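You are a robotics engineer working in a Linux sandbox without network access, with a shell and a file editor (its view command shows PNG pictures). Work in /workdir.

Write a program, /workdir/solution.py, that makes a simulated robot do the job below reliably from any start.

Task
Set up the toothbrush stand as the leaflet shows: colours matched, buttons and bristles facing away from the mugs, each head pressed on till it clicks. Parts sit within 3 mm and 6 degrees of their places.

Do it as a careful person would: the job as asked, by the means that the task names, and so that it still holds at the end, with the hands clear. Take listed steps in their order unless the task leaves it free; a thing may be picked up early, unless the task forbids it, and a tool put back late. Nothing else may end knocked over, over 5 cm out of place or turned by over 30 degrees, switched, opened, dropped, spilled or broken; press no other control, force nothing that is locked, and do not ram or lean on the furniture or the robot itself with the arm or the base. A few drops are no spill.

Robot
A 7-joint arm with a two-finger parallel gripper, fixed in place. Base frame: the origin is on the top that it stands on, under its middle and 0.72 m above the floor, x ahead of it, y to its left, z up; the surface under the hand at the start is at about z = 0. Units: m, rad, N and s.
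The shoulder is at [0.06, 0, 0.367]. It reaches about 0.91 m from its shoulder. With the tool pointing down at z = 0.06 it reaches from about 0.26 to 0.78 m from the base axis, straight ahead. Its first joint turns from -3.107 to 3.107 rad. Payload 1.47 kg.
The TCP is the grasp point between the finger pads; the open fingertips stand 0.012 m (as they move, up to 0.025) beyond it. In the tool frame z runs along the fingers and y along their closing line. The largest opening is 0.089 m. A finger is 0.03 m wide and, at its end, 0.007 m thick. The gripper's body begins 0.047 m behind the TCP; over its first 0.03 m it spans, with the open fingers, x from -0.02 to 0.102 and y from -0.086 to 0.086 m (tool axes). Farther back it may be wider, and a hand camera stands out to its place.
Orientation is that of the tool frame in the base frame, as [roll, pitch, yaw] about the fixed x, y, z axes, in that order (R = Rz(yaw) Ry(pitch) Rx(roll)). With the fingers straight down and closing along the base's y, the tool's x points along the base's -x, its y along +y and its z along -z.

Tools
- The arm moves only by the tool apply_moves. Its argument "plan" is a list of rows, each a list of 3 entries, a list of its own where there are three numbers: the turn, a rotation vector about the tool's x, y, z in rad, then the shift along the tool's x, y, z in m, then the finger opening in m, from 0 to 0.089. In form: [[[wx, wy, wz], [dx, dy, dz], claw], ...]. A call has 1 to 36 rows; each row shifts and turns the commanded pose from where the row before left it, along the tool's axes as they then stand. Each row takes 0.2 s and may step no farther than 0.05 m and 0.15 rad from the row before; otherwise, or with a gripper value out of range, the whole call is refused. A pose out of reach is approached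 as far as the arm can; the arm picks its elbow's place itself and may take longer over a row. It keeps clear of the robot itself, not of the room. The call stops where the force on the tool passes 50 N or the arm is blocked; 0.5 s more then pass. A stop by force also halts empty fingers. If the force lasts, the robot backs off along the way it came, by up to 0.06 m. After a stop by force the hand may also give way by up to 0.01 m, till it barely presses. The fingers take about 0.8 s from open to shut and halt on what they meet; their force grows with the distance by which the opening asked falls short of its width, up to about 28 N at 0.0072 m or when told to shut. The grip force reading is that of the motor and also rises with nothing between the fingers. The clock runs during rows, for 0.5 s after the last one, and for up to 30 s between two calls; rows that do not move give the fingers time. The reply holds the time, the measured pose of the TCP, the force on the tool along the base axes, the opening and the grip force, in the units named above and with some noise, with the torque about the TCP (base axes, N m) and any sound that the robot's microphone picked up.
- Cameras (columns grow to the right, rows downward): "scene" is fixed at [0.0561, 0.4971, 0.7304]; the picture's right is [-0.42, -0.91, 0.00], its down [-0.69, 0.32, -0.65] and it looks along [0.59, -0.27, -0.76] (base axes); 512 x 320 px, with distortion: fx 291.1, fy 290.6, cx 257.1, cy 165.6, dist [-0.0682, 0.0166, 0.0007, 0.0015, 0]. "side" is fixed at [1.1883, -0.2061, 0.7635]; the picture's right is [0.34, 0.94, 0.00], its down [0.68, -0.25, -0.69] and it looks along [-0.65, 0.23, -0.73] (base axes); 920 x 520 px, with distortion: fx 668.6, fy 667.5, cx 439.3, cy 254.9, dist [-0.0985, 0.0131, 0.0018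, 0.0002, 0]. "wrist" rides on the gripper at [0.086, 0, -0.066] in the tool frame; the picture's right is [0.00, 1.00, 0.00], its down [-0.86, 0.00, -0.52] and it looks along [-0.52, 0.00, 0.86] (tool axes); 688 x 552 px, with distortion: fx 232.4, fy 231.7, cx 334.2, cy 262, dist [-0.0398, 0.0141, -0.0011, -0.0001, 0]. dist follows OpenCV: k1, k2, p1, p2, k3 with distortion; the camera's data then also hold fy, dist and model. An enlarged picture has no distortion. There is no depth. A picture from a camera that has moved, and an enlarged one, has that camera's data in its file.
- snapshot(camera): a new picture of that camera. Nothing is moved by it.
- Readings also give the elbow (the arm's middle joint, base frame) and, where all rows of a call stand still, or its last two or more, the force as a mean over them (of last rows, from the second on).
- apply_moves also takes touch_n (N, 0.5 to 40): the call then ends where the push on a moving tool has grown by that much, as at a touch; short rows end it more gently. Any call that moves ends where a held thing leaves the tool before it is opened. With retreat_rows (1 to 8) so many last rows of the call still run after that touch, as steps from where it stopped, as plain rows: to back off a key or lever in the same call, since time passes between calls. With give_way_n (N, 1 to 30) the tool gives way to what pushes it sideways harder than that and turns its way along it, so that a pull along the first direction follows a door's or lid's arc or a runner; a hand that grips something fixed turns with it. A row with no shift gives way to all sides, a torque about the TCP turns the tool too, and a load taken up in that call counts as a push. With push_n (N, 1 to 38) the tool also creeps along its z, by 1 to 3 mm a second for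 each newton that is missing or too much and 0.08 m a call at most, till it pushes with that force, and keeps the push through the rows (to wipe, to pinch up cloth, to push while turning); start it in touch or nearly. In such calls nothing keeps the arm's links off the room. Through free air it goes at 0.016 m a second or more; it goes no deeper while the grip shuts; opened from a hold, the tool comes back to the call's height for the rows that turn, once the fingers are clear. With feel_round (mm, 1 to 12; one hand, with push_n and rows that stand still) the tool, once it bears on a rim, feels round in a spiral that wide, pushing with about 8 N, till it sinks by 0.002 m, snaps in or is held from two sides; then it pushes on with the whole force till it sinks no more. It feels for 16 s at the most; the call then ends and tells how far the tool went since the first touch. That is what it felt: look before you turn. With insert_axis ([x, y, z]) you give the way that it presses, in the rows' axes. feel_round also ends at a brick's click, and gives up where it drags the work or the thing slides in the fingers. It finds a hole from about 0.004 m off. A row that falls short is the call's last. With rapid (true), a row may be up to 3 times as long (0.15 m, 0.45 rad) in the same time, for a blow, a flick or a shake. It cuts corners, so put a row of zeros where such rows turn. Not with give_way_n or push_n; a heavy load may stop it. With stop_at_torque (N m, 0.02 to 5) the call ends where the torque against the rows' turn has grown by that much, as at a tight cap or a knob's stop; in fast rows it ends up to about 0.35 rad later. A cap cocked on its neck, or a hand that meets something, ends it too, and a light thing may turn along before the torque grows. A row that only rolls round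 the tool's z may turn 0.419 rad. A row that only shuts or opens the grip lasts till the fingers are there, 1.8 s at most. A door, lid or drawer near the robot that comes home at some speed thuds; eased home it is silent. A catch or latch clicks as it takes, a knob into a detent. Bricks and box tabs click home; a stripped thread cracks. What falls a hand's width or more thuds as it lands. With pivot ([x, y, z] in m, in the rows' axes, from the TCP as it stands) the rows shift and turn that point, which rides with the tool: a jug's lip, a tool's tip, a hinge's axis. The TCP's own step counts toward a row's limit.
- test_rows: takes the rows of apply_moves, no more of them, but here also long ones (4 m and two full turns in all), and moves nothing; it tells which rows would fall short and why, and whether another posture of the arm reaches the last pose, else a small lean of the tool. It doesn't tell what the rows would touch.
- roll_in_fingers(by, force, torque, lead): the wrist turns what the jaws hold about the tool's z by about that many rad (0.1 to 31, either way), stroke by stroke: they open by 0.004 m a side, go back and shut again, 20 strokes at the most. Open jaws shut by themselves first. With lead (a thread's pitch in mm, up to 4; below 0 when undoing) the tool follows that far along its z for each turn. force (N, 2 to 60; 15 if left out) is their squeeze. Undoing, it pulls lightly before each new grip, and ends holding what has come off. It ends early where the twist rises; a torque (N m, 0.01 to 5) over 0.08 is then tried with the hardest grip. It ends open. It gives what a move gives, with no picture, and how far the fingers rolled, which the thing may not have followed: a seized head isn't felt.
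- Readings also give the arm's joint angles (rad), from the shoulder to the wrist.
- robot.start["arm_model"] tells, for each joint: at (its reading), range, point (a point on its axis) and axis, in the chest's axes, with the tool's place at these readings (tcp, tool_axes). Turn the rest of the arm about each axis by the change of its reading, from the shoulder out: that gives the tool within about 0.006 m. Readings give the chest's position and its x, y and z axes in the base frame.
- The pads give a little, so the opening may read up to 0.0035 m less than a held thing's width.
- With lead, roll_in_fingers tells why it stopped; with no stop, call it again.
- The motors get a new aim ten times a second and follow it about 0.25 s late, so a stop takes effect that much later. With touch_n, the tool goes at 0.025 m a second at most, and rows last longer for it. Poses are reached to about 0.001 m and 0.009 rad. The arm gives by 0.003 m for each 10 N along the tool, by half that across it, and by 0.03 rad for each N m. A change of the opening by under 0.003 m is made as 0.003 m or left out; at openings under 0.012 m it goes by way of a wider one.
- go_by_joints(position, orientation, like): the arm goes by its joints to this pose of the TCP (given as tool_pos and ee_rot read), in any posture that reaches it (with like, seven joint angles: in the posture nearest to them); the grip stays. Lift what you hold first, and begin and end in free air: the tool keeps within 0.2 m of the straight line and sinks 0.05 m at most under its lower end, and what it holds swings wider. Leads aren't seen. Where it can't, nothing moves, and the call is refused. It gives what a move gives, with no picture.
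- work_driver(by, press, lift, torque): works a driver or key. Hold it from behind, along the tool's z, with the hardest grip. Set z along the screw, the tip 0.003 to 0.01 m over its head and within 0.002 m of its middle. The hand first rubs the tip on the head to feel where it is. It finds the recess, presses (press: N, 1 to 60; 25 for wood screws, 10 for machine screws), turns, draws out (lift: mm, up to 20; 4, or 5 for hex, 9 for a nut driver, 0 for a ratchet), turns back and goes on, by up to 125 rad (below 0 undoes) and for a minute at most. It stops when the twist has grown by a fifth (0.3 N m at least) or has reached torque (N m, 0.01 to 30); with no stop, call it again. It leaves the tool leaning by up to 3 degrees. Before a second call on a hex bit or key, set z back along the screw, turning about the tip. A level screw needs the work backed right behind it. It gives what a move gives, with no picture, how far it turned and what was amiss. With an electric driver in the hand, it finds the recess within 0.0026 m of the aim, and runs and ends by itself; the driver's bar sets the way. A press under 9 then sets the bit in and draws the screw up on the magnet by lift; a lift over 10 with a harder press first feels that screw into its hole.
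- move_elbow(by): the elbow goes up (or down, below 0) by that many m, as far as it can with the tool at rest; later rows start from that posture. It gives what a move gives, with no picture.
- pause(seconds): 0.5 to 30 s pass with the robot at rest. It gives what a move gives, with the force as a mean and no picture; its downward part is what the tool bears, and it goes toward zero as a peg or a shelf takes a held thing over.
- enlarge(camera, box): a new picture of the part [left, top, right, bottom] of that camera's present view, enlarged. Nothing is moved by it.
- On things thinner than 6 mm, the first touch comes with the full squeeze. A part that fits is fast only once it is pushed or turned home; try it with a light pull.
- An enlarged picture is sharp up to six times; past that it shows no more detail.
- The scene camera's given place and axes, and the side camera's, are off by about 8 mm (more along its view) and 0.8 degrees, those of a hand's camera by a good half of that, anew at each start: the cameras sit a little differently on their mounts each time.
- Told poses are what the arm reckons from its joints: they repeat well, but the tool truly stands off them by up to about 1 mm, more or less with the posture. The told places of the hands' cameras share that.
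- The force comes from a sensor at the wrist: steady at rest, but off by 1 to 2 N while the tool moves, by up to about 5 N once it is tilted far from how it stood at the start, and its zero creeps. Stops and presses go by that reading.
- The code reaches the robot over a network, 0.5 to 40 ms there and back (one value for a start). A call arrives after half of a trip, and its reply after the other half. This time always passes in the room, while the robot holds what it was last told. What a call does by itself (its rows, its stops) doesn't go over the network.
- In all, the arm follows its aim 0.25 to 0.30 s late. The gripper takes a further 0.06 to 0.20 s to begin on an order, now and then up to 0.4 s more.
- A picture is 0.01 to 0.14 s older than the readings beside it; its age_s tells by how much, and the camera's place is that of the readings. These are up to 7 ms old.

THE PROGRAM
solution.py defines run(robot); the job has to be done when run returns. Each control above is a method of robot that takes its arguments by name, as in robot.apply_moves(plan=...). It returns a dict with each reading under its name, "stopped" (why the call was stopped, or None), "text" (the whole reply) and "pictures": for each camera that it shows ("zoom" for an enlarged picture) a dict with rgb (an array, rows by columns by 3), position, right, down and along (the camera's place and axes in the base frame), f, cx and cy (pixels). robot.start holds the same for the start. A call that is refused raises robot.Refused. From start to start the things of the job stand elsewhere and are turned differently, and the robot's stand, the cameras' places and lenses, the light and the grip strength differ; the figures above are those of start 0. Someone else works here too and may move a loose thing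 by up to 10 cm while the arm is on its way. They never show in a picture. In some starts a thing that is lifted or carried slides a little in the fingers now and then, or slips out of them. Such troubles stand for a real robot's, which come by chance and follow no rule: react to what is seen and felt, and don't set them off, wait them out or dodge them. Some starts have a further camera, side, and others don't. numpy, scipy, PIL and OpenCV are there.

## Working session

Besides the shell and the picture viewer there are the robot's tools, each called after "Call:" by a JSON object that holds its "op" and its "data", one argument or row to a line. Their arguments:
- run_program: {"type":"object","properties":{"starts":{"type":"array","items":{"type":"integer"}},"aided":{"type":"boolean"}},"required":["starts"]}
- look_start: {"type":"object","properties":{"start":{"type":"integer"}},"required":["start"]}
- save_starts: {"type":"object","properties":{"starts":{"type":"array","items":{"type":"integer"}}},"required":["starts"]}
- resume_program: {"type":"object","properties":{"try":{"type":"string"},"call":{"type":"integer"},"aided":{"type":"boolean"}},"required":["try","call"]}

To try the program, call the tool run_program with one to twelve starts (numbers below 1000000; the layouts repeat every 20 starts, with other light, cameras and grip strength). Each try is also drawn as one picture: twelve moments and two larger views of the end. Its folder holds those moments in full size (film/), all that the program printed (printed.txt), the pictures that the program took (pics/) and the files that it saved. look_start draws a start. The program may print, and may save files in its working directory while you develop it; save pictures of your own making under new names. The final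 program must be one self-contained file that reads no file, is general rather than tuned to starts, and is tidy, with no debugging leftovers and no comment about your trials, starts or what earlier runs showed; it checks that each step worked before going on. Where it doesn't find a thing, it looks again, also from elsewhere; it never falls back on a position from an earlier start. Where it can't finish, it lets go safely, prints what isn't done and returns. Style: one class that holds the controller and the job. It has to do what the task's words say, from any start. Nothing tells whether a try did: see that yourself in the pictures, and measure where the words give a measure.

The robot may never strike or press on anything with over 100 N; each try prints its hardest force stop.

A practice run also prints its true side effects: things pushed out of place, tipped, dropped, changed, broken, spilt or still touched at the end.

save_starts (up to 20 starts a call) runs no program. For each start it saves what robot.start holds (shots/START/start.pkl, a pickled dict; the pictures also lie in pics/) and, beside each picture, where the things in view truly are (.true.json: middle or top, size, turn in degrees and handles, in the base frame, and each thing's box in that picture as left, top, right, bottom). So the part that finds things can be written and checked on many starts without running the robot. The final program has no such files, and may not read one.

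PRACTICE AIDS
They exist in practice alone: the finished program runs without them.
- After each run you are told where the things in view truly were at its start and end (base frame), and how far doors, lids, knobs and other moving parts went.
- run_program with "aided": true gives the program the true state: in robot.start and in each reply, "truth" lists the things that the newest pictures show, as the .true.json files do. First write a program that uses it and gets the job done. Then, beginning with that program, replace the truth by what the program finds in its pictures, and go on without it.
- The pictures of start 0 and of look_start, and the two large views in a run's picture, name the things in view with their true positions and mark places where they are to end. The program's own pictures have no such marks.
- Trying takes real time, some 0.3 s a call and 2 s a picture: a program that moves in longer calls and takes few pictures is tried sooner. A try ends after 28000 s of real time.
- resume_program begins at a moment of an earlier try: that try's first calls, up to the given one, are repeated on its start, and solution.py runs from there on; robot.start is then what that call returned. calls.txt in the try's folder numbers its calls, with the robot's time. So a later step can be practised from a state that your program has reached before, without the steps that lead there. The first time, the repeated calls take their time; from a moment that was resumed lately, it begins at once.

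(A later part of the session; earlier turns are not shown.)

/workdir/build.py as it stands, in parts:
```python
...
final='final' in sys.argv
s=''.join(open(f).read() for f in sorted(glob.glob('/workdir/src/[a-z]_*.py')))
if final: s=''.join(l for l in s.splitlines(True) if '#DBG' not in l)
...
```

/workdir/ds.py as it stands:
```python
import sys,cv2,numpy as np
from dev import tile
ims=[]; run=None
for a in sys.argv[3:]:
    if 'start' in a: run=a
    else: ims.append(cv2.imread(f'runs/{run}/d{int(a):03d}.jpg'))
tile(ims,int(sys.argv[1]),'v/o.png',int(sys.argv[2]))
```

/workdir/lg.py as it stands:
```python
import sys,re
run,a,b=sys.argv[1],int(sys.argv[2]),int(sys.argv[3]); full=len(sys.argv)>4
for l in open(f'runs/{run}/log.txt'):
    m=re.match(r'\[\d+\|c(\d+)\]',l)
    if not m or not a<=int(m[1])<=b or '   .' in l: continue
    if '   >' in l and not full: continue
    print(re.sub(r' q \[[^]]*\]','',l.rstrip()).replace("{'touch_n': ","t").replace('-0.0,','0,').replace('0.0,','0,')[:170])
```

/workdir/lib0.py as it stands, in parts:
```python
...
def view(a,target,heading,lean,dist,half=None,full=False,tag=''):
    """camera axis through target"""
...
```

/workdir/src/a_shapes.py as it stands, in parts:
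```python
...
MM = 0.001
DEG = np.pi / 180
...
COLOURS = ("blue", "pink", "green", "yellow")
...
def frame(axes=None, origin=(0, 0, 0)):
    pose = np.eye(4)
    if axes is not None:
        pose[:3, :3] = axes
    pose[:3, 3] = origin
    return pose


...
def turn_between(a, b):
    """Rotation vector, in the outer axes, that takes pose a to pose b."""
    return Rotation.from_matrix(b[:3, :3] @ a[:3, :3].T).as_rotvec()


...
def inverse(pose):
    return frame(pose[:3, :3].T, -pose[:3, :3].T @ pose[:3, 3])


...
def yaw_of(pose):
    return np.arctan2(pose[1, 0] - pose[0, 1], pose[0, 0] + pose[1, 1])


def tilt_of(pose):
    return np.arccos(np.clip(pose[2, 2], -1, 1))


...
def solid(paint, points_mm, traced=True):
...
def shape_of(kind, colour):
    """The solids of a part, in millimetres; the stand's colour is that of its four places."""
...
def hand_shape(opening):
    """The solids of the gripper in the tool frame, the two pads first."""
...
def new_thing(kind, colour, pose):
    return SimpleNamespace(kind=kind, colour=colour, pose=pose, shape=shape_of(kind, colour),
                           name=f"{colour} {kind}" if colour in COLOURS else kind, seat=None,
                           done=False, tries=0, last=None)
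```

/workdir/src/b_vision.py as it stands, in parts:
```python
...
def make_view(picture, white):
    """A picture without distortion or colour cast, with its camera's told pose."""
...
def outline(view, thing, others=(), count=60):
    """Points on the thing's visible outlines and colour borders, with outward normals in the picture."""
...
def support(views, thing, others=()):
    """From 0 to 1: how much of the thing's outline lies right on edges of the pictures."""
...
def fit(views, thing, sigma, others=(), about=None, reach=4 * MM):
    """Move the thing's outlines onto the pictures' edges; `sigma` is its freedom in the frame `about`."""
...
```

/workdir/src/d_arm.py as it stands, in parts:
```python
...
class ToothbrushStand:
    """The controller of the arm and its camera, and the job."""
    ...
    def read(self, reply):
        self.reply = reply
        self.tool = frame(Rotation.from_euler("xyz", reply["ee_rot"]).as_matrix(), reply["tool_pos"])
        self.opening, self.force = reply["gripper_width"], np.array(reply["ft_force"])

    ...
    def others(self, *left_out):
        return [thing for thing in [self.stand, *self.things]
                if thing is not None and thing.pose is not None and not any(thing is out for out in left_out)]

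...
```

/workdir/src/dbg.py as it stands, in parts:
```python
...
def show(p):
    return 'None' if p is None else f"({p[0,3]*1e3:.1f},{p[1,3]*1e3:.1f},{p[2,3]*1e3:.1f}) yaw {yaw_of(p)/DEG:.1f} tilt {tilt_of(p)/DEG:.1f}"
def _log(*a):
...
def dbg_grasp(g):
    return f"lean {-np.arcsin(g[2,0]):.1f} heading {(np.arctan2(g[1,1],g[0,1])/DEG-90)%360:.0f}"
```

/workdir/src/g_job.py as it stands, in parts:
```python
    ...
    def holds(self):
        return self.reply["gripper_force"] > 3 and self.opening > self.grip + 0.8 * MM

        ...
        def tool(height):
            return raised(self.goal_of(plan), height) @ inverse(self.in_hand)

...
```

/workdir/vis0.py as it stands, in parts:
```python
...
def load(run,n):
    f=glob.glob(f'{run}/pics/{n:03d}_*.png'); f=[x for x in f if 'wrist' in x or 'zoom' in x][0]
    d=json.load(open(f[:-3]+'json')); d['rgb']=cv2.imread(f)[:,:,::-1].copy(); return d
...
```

View /workdir/v/o.png

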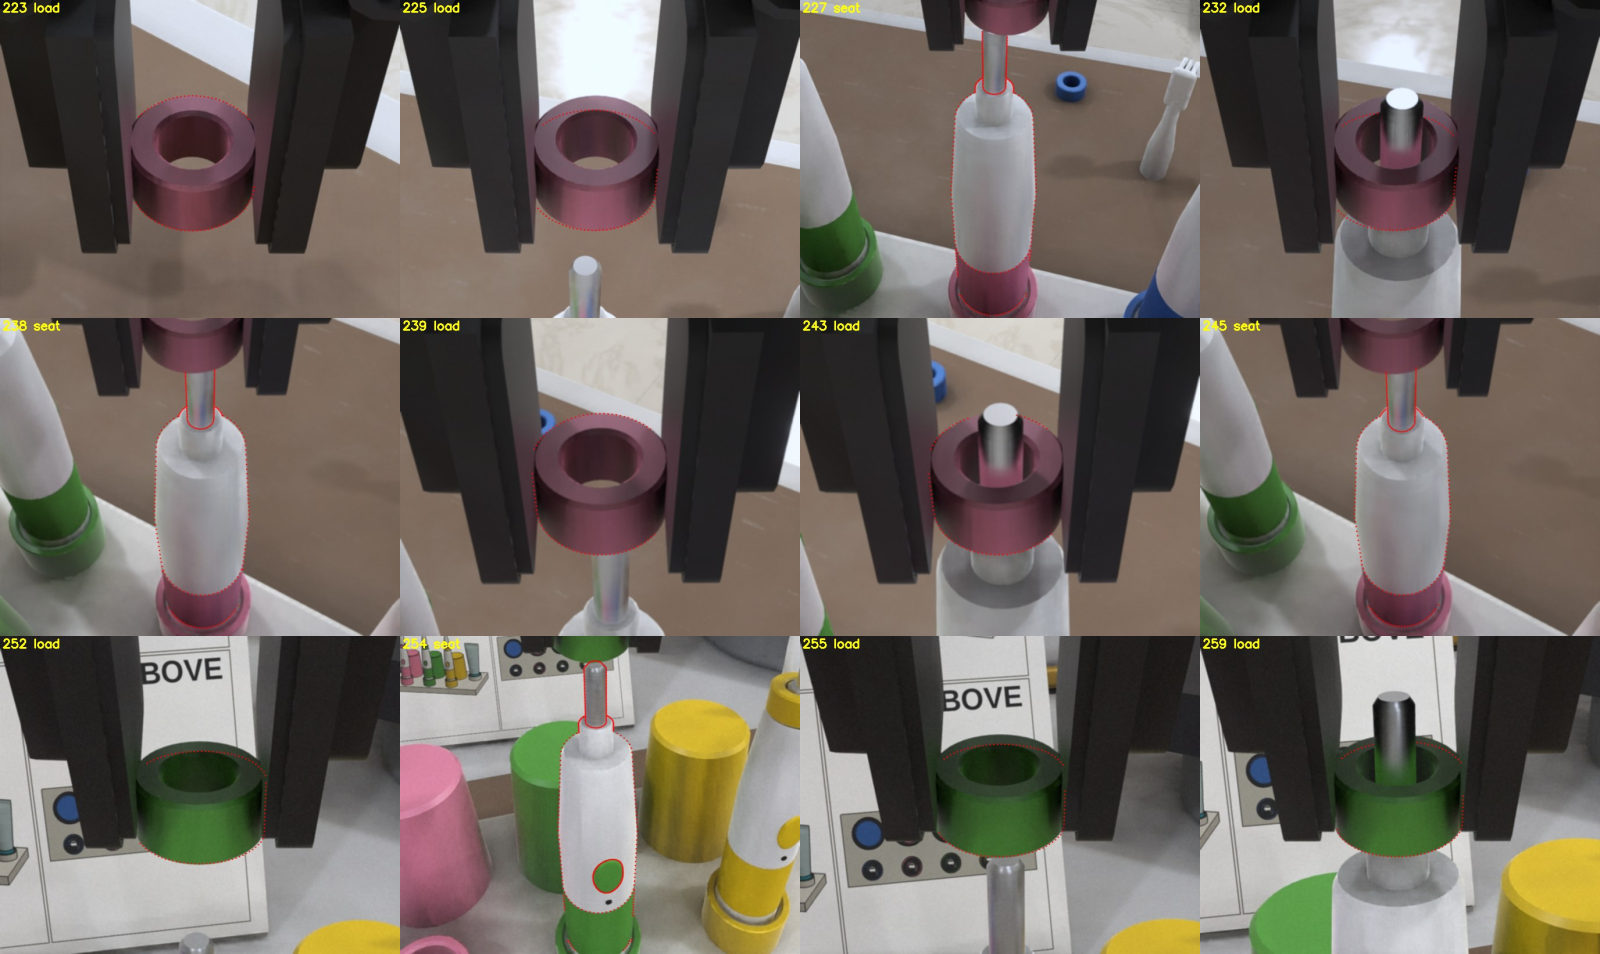

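```bash
cd /workdir && cat > rp.py <<'E'
import json,glob,time,sys,pickle,os,re,functools
_src=''.join(open(f).read()+'\n' for f in sorted(glob.glob('/workdir/src/[a-z]_*.py')))
exec(compile(_src,'src','exec'))
np.set_printoptions(precision=4,suppress=True,linewidth=170)
QUIET=[True]
def dbg(*a):
    if not QUIET[0]: print(*a)
def dbg2(*a):
    if QUIET[0] is None: print('  .',*a)
def dbg_draw(*a,**k): pass
def dbg_view(*a): pass
def dbg_reply(*a): pass
def dbg_diff(a,b): return f"d{((a[:3,3]-b[:3,3])*1e3).round(1).tolist()} r{(turn_between(b,a)/DEG).round(1).tolist()}"
def dbg_grasp(g): return f"lean {-np.arcsin(g[2,0]):.1f} heading {(np.arctan2(g[1,1],g[0,1])/DEG-90)%360:.0f}"
def show(p): return 'None' if p is None else f"({p[0,3]*1e3:.1f},{p[1,3]*1e3:.1f},{p[2,3]*1e3:.1f}) yaw {yaw_of(p)/DEG:.1f} tilt {tilt_of(p)/DEG:.1f}"
@functools.lru_cache(None)
def states(run):
    out={}; f=open(f'/workdir/runs/{run}/states.pkl','rb')
    files=[x for x in sorted(glob.glob(f'/workdir/runs/{run}/pics/*.png'),key=lambda x:int(os.path.basename(x).split('_')[0])) if '/000_' not in x]
    while True:
        try: r=pickle.load(f)
        except EOFError: break
        if r['k']<len(files): r['file']=files[r['k']]; out[r['n']]=r
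    return out
def loadpic(f):
    d=json.load(open(f[:-3]+'json')); d['rgb']=cv2.imread(f)[:,:,::-1].copy(); return d
def state(run,n):
    r=states(run)[n]; j=ToothbrushStand.__new__(ToothbrushStand)
    j.tool,j.mount,j.correction,j.white,j.opening,j.in_hand=r['tool'],r['mount'],r['cor'],r['white'],r['opening'],r['in_hand']
    j.mat=8*MM; j.grip=0; j.reply={'gripper_force':28}; j.clutter=np.empty((0,3))
    j.stand=new_thing('stand',COLOURS,r['stand']); j.things=[]
    for k,c,p,s,d in r['things']:
        t=new_thing(k,c,p); t.seat,t.done=s,d; j.things.append(t)
    j.held=None if r['held'] is None else j.things[r['held']]
    v=make_view(loadpic(r['file']),j.white); v.pose=v.told@j.correction; v.n=n
    v.hand=[SimpleNamespace(pose=j.tool,shape=hand_shape(round(j.opening,3)))]
    j.look=lambda at=None: v
    return j,v
def loglines(run,word):
    for l in open(f'/workdir/runs/{run}/log.txt'):
        m=re.match(r'\[\d+\|c(\d+)\] '+word+r' (.*)',l)
        if m: yield int(m[1]),m[2]
def rgb_of(view): return (cv2.cvtColor(view.lab,cv2.COLOR_Lab2BGR)*255).clip(0,255).astype(np.uint8)
def overlay(view,things,others=(),flip=True,text='',im=None,col=(0,0,255)):
    im=rgb_of(view) if im is None else im
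    for t in things:
        l=outline(view,t,[o for o in others if o is not t],count=150)
        for p in l.pixels: cv2.circle(im,tuple(np.round(p*16).astype(int)),10,col,-1,cv2.LINE_AA,4)
    im=im[::-1,::-1].copy() if flip else im
    if text: cv2.putText(im,text,(4,22),0,0.8,(0,255,255),2)
    return im
def tile(ims,cols,out='v/o.png',w=None):
    if w: ims=[cv2.resize(i,(w,int(i.shape[0]*w/i.shape[1])),interpolation=cv2.INTER_AREA) for i in ims]
    H=max(i.shape[0] for i in ims); W=max(i.shape[1] for i in ims); ims=[np.pad(i,((0,H-i.shape[0]),(0,W-i.shape[1]),(0,0))) for i in ims]
    while len(ims)%cols: ims.append(np.zeros_like(ims[0]))
    cv2.imwrite(out,np.vstack([np.hstack(ims[i:i+cols]) for i in range(0,len(ims),cols)]))
E
cat > t9.py <<'E'
from rp import *
ims=[]
for run,n,name in [('011_start4',41,'yellow ring'),('011_start4',213,'blue handle'),('011_start4',282,'blue mug'),('011_start4',461,'pink mug'),('011_start5',369,'yellow mug'),('011_start7',484,'green mug'),('011_start8',202,'head'),('011_start2',442,'yellow mug')]:
    j,v=state(run,n); t=[t for t in j.things if t.name==name][0]
    ims.append(overlay(v,[t],j.others(),text=f'{run[4:]} {n} {name}'))
tile(ims,4,w=450)
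E
python3 t9.py
```

```text
(no output)
```

View /workdir/v/o.png

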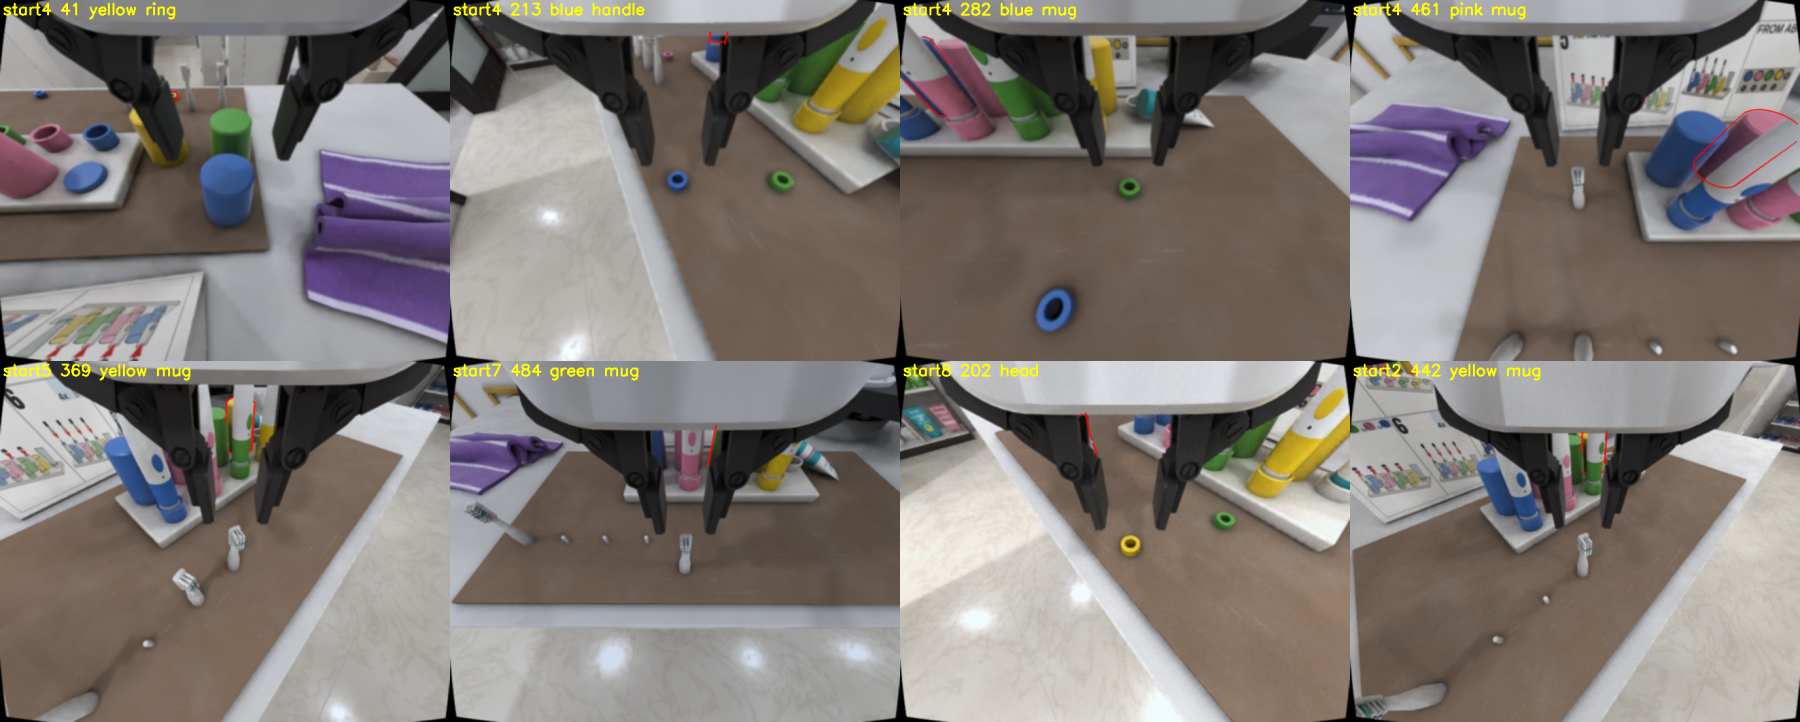

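```bash
cd /workdir && cat > t10.py <<'E'
from rp import *
for s in (0,1,2,4,5,6,7,8):
    run=f'011_start{s}'; out=[]
    for n,l in loglines(run,'load'):
        d,r=[np.array(eval(x)) for x in re.findall(r'[dr](\[[^]]*\])',l)]
        name=l.split(' (')[0]
        if (np.linalg.norm(d)>2.5 or np.linalg.norm(r[:2])>3) and 'tube' not in name and not ('ring' in name and s in (7,2)): out.append(f"c{n} {name} d{d.round(0).astype(int).tolist()} r{r.round(0).astype(int).tolist()}")
    print(s,'; '.join(out[:9]))
    print('   aside:',[f'c{n} '+l[:16] for n,l in loglines(run,'PLAN') if 'None' in l][:8])
E
python3 t10.py
```

```text
0 
   aside: []
1 c206 yellow ring 1.04 d[0, 0, 3] r[-1, 12, 0]; c208 yellow ring 1.19 d[0, 0, -2] r[0, -13, 0]
   aside: []
2 
   aside: []
4 c227 pink ring 1.03 d[0, 0, 2] r[0, 10, 0]; c229 pink ring 1.44 d[0, -1, -2] r[1, -9, 0]; c538 head 1.26 d[-2, 0, 2] r[0, 1, 0]; c574 head 1.26 d[-2, 0, 1] r[0, 1, 0]; c734 head 1.23 d[-2, 1, 2] r[0, 2, -1]; c752 head 1.16 d[-2, 1, 1] r[0, 1, -1]; c770 head 1.23 d[-2, 0, 2] r[0, 1, 0]; c788 head 1.15 d[-2, 0, 2] r[0, 1, -1]
   aside: ['c307 blue ring None 0', 'c325 blue ring None 0', 'c343 blue ring None 0', 'c361 blue ring None 0', 'c378 blue ring None 0', 'c395 blue ring None 0', 'c441 head None 0.1 le', 'c459 head None 0.0 le']
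5 c242 blue ring 1.12 d[0, 0, 2] r[0, 11, 0]; c244 blue ring 1.61 d[0, 0, -3] r[1, -10, 0]
   aside: []
6 c213 blue handle 1.66 d[0, 0, 3] r[1, 0, 4]; c250 pink ring 0.94 d[1, 0, 2] r[0, 14, 0]; c252 pink ring 1.52 d[0, 0, -2] r[0, -13, 0]; c270 yellow ring 0.91 d[0, 1, 2] r[0, 15, 0]; c272 yellow ring 1.4 d[0, 0, -3] r[0, -12, 0]
   aside: []
7 
   aside: ['c465 head None 0.1 le', 'c482 head None 0.0 le', 'c490 head None 0.0 le', 'c506 head None 0.0 le', 'c524 head None 0.0 le', 'c542 head None 0.0 le', 'c559 head None 0.0 le', 'c576 head None 2.7 le']
8 c252 green ring 1.2 d[0, 0, 1] r[0, 6, 0]; c345 pink ring 1.22 d[1, -1, -1] r[1, 3, 0]; c574 head 0.41 d[-1, 0, 20] r[0, -8, -4]; c576 head 1.35 d[1, 0, 14] r[0, 9, 5]
   aside: ['c303 pink ring None 0', 'c320 pink ring None 0', 'c337 pink ring None 0', 'c353 pink ring None 0', 'c370 pink ring None 0', 'c386 pink ring None 0', 'c403 pink ring None 0', 'c477 head None 0.1 le']
```

View /workdir/runs/011_start8/film.png

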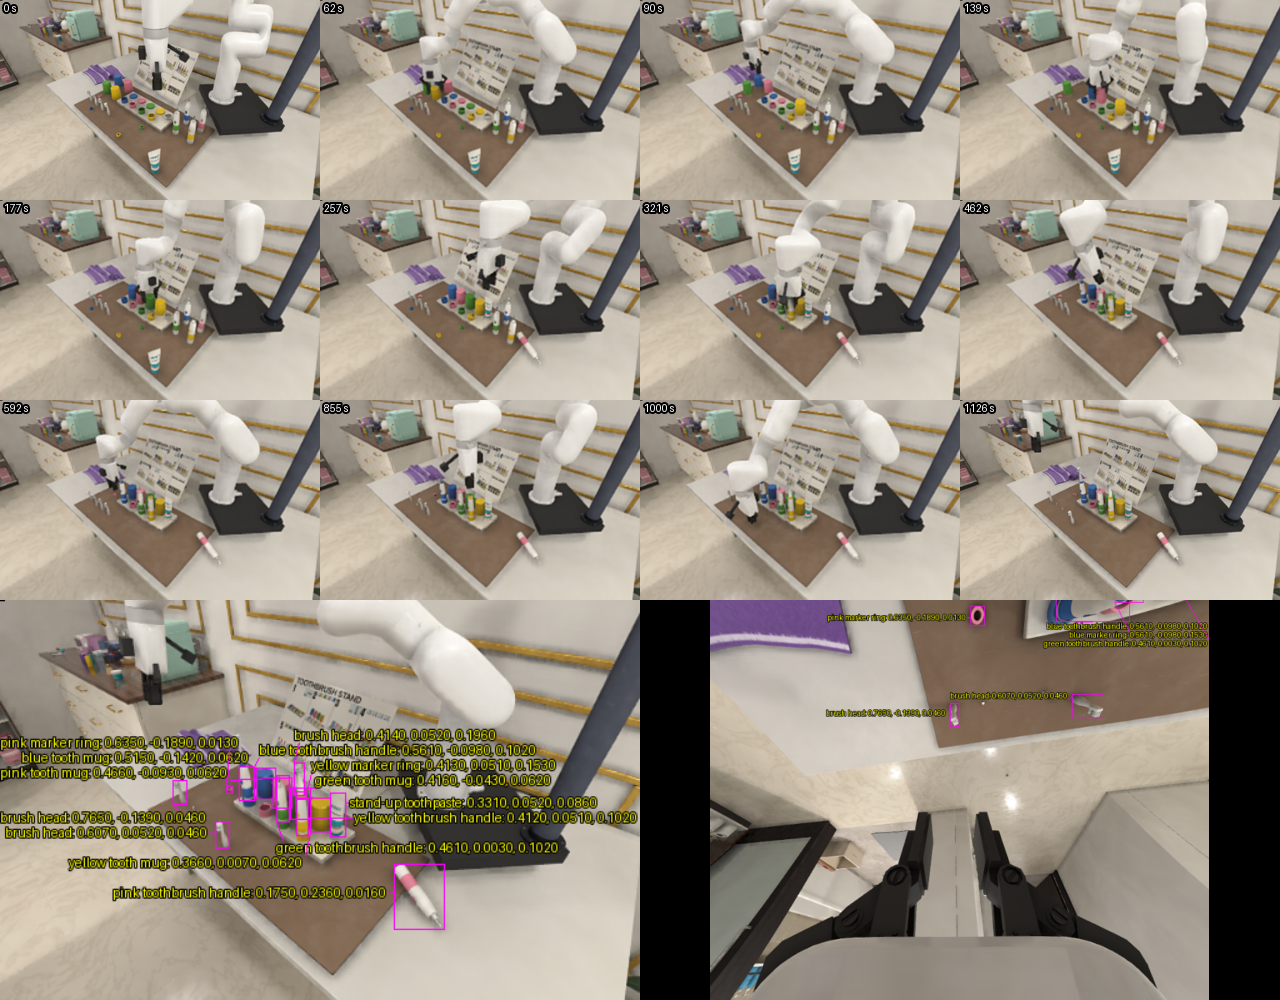

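```bash
cd /workdir && python3 lg.py 011_start8 565 590 f | cut -c1-150; python3 lg.py 011_start6 209 216 f | cut -c1-150; python3 lg.py 011_start6 345 360  | cut -c1-150; python3 ds.py 4 400 011_start8 572 574 576 578 011_start6 211 213 346 347 2>&1 | tail -1;  ls runs/011_start8/d5[6-9]*.jpg runs/011_start6/d2[01]*.jpg runs/011_start6/d3[45]*.jpg | xargs -n1 basename | tr '\n' ' '
```

```text
[1055|c565]   > 10  [0.6066, 0.0528, 0.1308] F [0.7, -0.3, 0.1] w 0.0343 0.0
[1055|c565] PLAN head None 0.0 lean -0.0 heading 90
[1057|c566]   > 5  [0.6047, 0.05, 0.1302] F [0.4, -0.8, 0.4] w 0.0303 0.0
[1057|c568] sight head 0.97 0.84 (606.0,50.3,8.0) yaw 135.2 tilt 0.0 d[1.0, 0.3, -0.0] r[0, 0, -0.0]
[1063|c569]   > 24 t5} [0.6062, 0.0499, 0.0417] F [0.8, -0.5, 0.2] w 0.0303 0.1
[1063|c570] sight head 0.75 0.71 (606.2,50.8,8.0) yaw 135.1 tilt 0.0 d[0.1, 0.5, -0.0] r[0, 0, -0.1]
[1064|c571]   > 2  [0.6063, 0.051, 0.0435] F [0.8, -0.8, 0.4] w 0.0303 0.0
[1066|c572]   > 3  [0.6062, 0.051, 0.0435] F [0.7, -0.7, 0.4] w 0.0143 27.7
[1068|c573]   > 7  [0.6066, 0.0512, 0.0784] F [0.5, -0.4, 0.1] w 0.0119 14.2
[1068|c574] load head 0.41 (606.0,50.2,23.2) yaw 138.8 tilt 8.4 change d[-1.0, 0.3, 19.7] r[-0.4, -8.5, -3.7]
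[1070|c575]   > 6  [0.6, 0.0452, 0.0848] F [0.9, -0.5, 0.1] w 0.0116 27.5
[1070|c576] load head 1.35 (607.8,51.7,16.8) yaw 130.4 tilt 9.3 change d[1.1, 0.5, 13.5] r[0.5, 9.3, 5.1]
[1072|c577]   > 4  [0.6051, 0.0508, 0.0829] F [0.6, -0.7, 0.1] w 0.0116 27.7
[1072|c578] load head 1.48 (604.2,49.1,12.5) yaw 134.9 tilt 1.1 change d[-0.7, -0.1, 1.7] r[-0.2, 1.2, 0.0]
[1073|c579]   > 3  [0.6065, 0.0527, 0.081] F [0.8, -0.4, 0.2] w 0.0116 28.0
[1075|c580]   > 6 t4} [0.6067, 0.053, 0.0777] F [0.4, -0.5, 2.3] w 0.0116 27.7
[1075|c580] entry d[0, 0.3, -0.6] r[0.1, -0.1, 0.2]
[1076|c581]   > 4 t4} [0.6067, 0.0529, 0.0777] F [0.5, -0.9, 1.5] w 0.0116 27.4 stopped in row 4: TOUCH
[1076|c581] down d[0, 0.2, -0.6] r[0.1, -0.1, 0.2]
[1078|c582]   > 3  [0.6067, 0.0529, 0.0777] F [0.8, -0.8, 0.3] w 0.034 0.0
[1080|c583]   > 7  [0.6072, 0.0527, 0.1305] F [0.5, -0.6, 0.0] w 0.034 0.0
[1080|c583] PLAN head None 0.0 lean -0.0 heading 90
[1082|c584]   > 5  [0.605, 0.0503, 0.1297] F [0.7, -0.6, 0.2] w 0.0299 0.1
[1082|c586] sight head 0.94 0.83 (604.8,50,8.0) yaw 135.9 tilt 0.0 d[-0.2, 0, -0.0] r[0, 0, 0.8]
[1087|c587]   > 24 t5} [0.6049, 0.0496, 0.0426] F [0.7, -0.3, 0.4] w 0.0299 0.0
[1087|c588] sight head 0.76 0.72 (605.3,50.5,8.0) yaw 135.9 tilt 0.0 d[0.5, 0.5, -0.0] r[0, 0, -0.1]
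[1088|c589]   > 2  [0.6051, 0.0508, 0.0424] F [0.7, -0.5, 0.1] w 0.0299 0.0
[1090|c590]   > 3  [0.6051, 0.0508, 0.0424] F [0.6, -0.3, 0.1] w 0.0143 28.1
[375|c209]   > 3  [0.2469, 0.0749, 0.1196] F [0.1, -0.1, -0.2] w 0.026 28.1
[377|c210]   > 5  [0.2471, 0.075, 0.1417] F [0, -0.2, -0.9] w 0.026 27.8
[377|c211] load blue handle 1.45 (244.1,73.1,29.7) yaw 139.5 tilt 0.7 change d[-0.2, 0.2, 0.4] r[0.6, 0.2, -0.0]
[384|c212]   > 30  [0.5637, -0.0948, 0.1825] F [0.1, -0.4, -0.8] w 0.0252 28.2
[384|c213] load blue handle 1.66 (561.1,-97.4,67.5) yaw 131.0 tilt 0.5 change d[0.5, -0.2, 3.0] r[0.6, 0.1, 3.9]
[386|c214]   > 5  [0.5638, -0.0945, 0.1691] F [0.1, -0.4, -1.0] w 0.0252 28.0
[386|c215] seat stand 0.93 0.69 (486.9,-23.1,25.8) yaw 134.9 tilt 0.1 change d[0.1, 0.3, 0.1] r[0, 0, 0.1]
[386|c216] load blue handle 1.66 (560.5,-98.0,54.5) yaw 134.7 tilt 0.2 change d[-0.2, 0.4, -0.3] r[0, 0, -0.1]
[635|c346] seat green handle 0.79 0.74 (461.7,1.0,25.0) yaw 135.7 tilt 0.4 change d[0.1, 0.1, -0.1] r[0.1, 0.1, 0.3]
[635|c347] load head 1.21 (462.0,0.6,182.5) yaw 134.7 tilt 0.3 change d[0.3, 0, -0.4] r[0, -0.2, 0.2]
[638|c349] entry d[0.6, -0.3, 1.3] r[0.1, 0, 0.0]
[638|c349] down d[0.6, -0.3, 20.3] r[0.1, 0, 0.0]
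[638|c350] load head 1.29 (462.4,-0.2,177.4) yaw 135.3 tilt 0.5 change d[0, 0.1, -0.1] r[0, 0, -0.4]
[640|c352] seat green handle 0.74 0.73 (461.6,1.3,24.9) yaw 135.7 tilt 0.4 change d[-0.2, 0.3, -0.1] r[0, 0, -0.0]
[640|c353] load head 1.24 (461.2,-0.2,181.6) yaw 135.1 tilt 0.3 change d[0.1, -0.2, 0.3] r[0, 0.1, -0.2]
[644|c355] entry d[-0.5, 0.5, -2.3] r[0.2, 0, 0.2]
[645|c356] down d[0.5, 0.1, 15.3] r[0.3, 0, 0.2]
[645|c357] load head 1.27 (462.4,0.4,172.3) yaw 135.3 tilt 0.6 change d[-0.1, 0.2, -0.2] r[0, -0.1, -0.2]
[647|c359] seat green handle 0.75 0.73 (461.6,1.1,24.8) yaw 135.4 tilt 0.5 change d[0, -0.3, -0.1] r[0, 0, -0.3]
[647|c360] load head 1.21 (460.7,0.5,181.1) yaw 134.5 tilt 0.2 change d[0, -0.4, 0.2] r[0, -0.1, 0.4]
AttributeError: 'NoneType' object has no attribute 'shape'
d203.jpg d206.jpg d208.jpg d211.jpg d213.jpg d215.jpg d216.jpg d342.jpg d344.jpg d346.jpg d347.jpg d350.jpg d352.jpg d353.jpg d357.jpg d359.jpg d560.jpg d568.jpg d570.jpg d574.jpg d576.jpg d578.jpg d586.jpg d588.jpg d592.jpg d594.jpg d596.jpg 
```

```bash
cd /workdir && cat > t11.py <<'E'
from rp import *
import copy
def scaled(sx,sy,capy):
    sh=shape_of('tube',None); out=[]
    for i,b in enumerate(sh):
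        s=solid(b.paint,b.points/MM*[sx,capy if i==0 else sy,1]); out.append(s)
    return out
ims=[]
for s in (0,1,2,5,6,7,8,4):
    run=f'011_start{s}'; n=[n for n,l in loglines(run,'load') if l.startswith('tube')][0]
    j,v=state(run,n); t=j.held; p0=j.tool@j.in_hand; res=[]
    about=j.tool@frame(None,(0,0,0.012))
    for sy,cy in ((1,1),(.94,.94),(.9,1),(.9,.9),(.86,.86),(.82,.82),(.82,1)):
        t.shape=scaled(1,sy,cy); t.pose=p0
        a=fit([v],t,np.array([MM,MM,2*MM,3*DEG,3*DEG,5*DEG]),j.others(t),about); a=fit([v],t,np.array([MM,MM,2*MM,3*DEG,3*DEG,5*DEG]),j.others(t),about,reach=2*MM); b=support([v],t,j.others(t))
        res.append((a+b,sy,cy,t.pose,t.shape))
    q,sy,cy,p,sh=max(res,key=lambda r:r[0]); t.pose,t.shape=p,sh
    print(s,round(j.opening*1e3,1),[round(r[0],2) for r in res],sy,cy,dbg_diff(inverse(j.tool)@p,j.in_hand))
    ims.append(overlay(v,[t],j.others(),text=str(s))[:,200:500])
tile(ims,8,w=240)
E
python3 t11.py
```

```text
0 16.0 [0.8, 1.08, 1.06, 1.36, 1.46, 1.32, 0.98] 0.86 0.86 d[-0.9, -0.1, 0.4] r[1.4, -0.6, -0.6]
1 16.3 [0.79, 1.23, 0.94, 1.46, 1.3, 1.0, 0.87] 0.9 0.9 d[-0.6, 0.7, 0.9] r[1.8, 0.1, -0.4]
2 17.8 [0.79, 0.97, 0.94, 1.36, 1.27, 1.09, 0.91] 0.9 0.9 d[-1.9, -0.4, 1.4] r[1.8, -0.4, -3.8]
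5 16.0 [0.91, 1.27, 1.03, 1.42, 1.4, 1.2, 0.91] 0.9 0.9 d[-1.0, -0.3, 0.4] r[-0.9, 0.1, 1.1]
6 16.4 [0.8, 0.92, 0.96, 1.21, 1.31, 1.26, 0.89] 0.86 0.86 d[-0.4, -0.9, -0.3] r[2.5, -0.4, 6.5]
7 16.8 [0.86, 1.13, 1.03, 1.33, 1.39, 1.21, 0.94] 0.86 0.86 d[-0.1, 0.6, -1.5] r[-0.3, -0.9, 3.4]
8 16.3 [0.88, 1.17, 1.04, 1.4, 1.35, 1.22, 0.93] 0.9 0.9 d[-1.6, 0.8, 2.3] r[-1.1, 0.2, 0.4]
4 15.8 [0.75, 0.86, 0.81, 1.06, 1.24, 1.19, 0.85] 0.86 0.86 d[-0.6, -0.9, 0.5] r[1.0, -0.4, -0.6]
```

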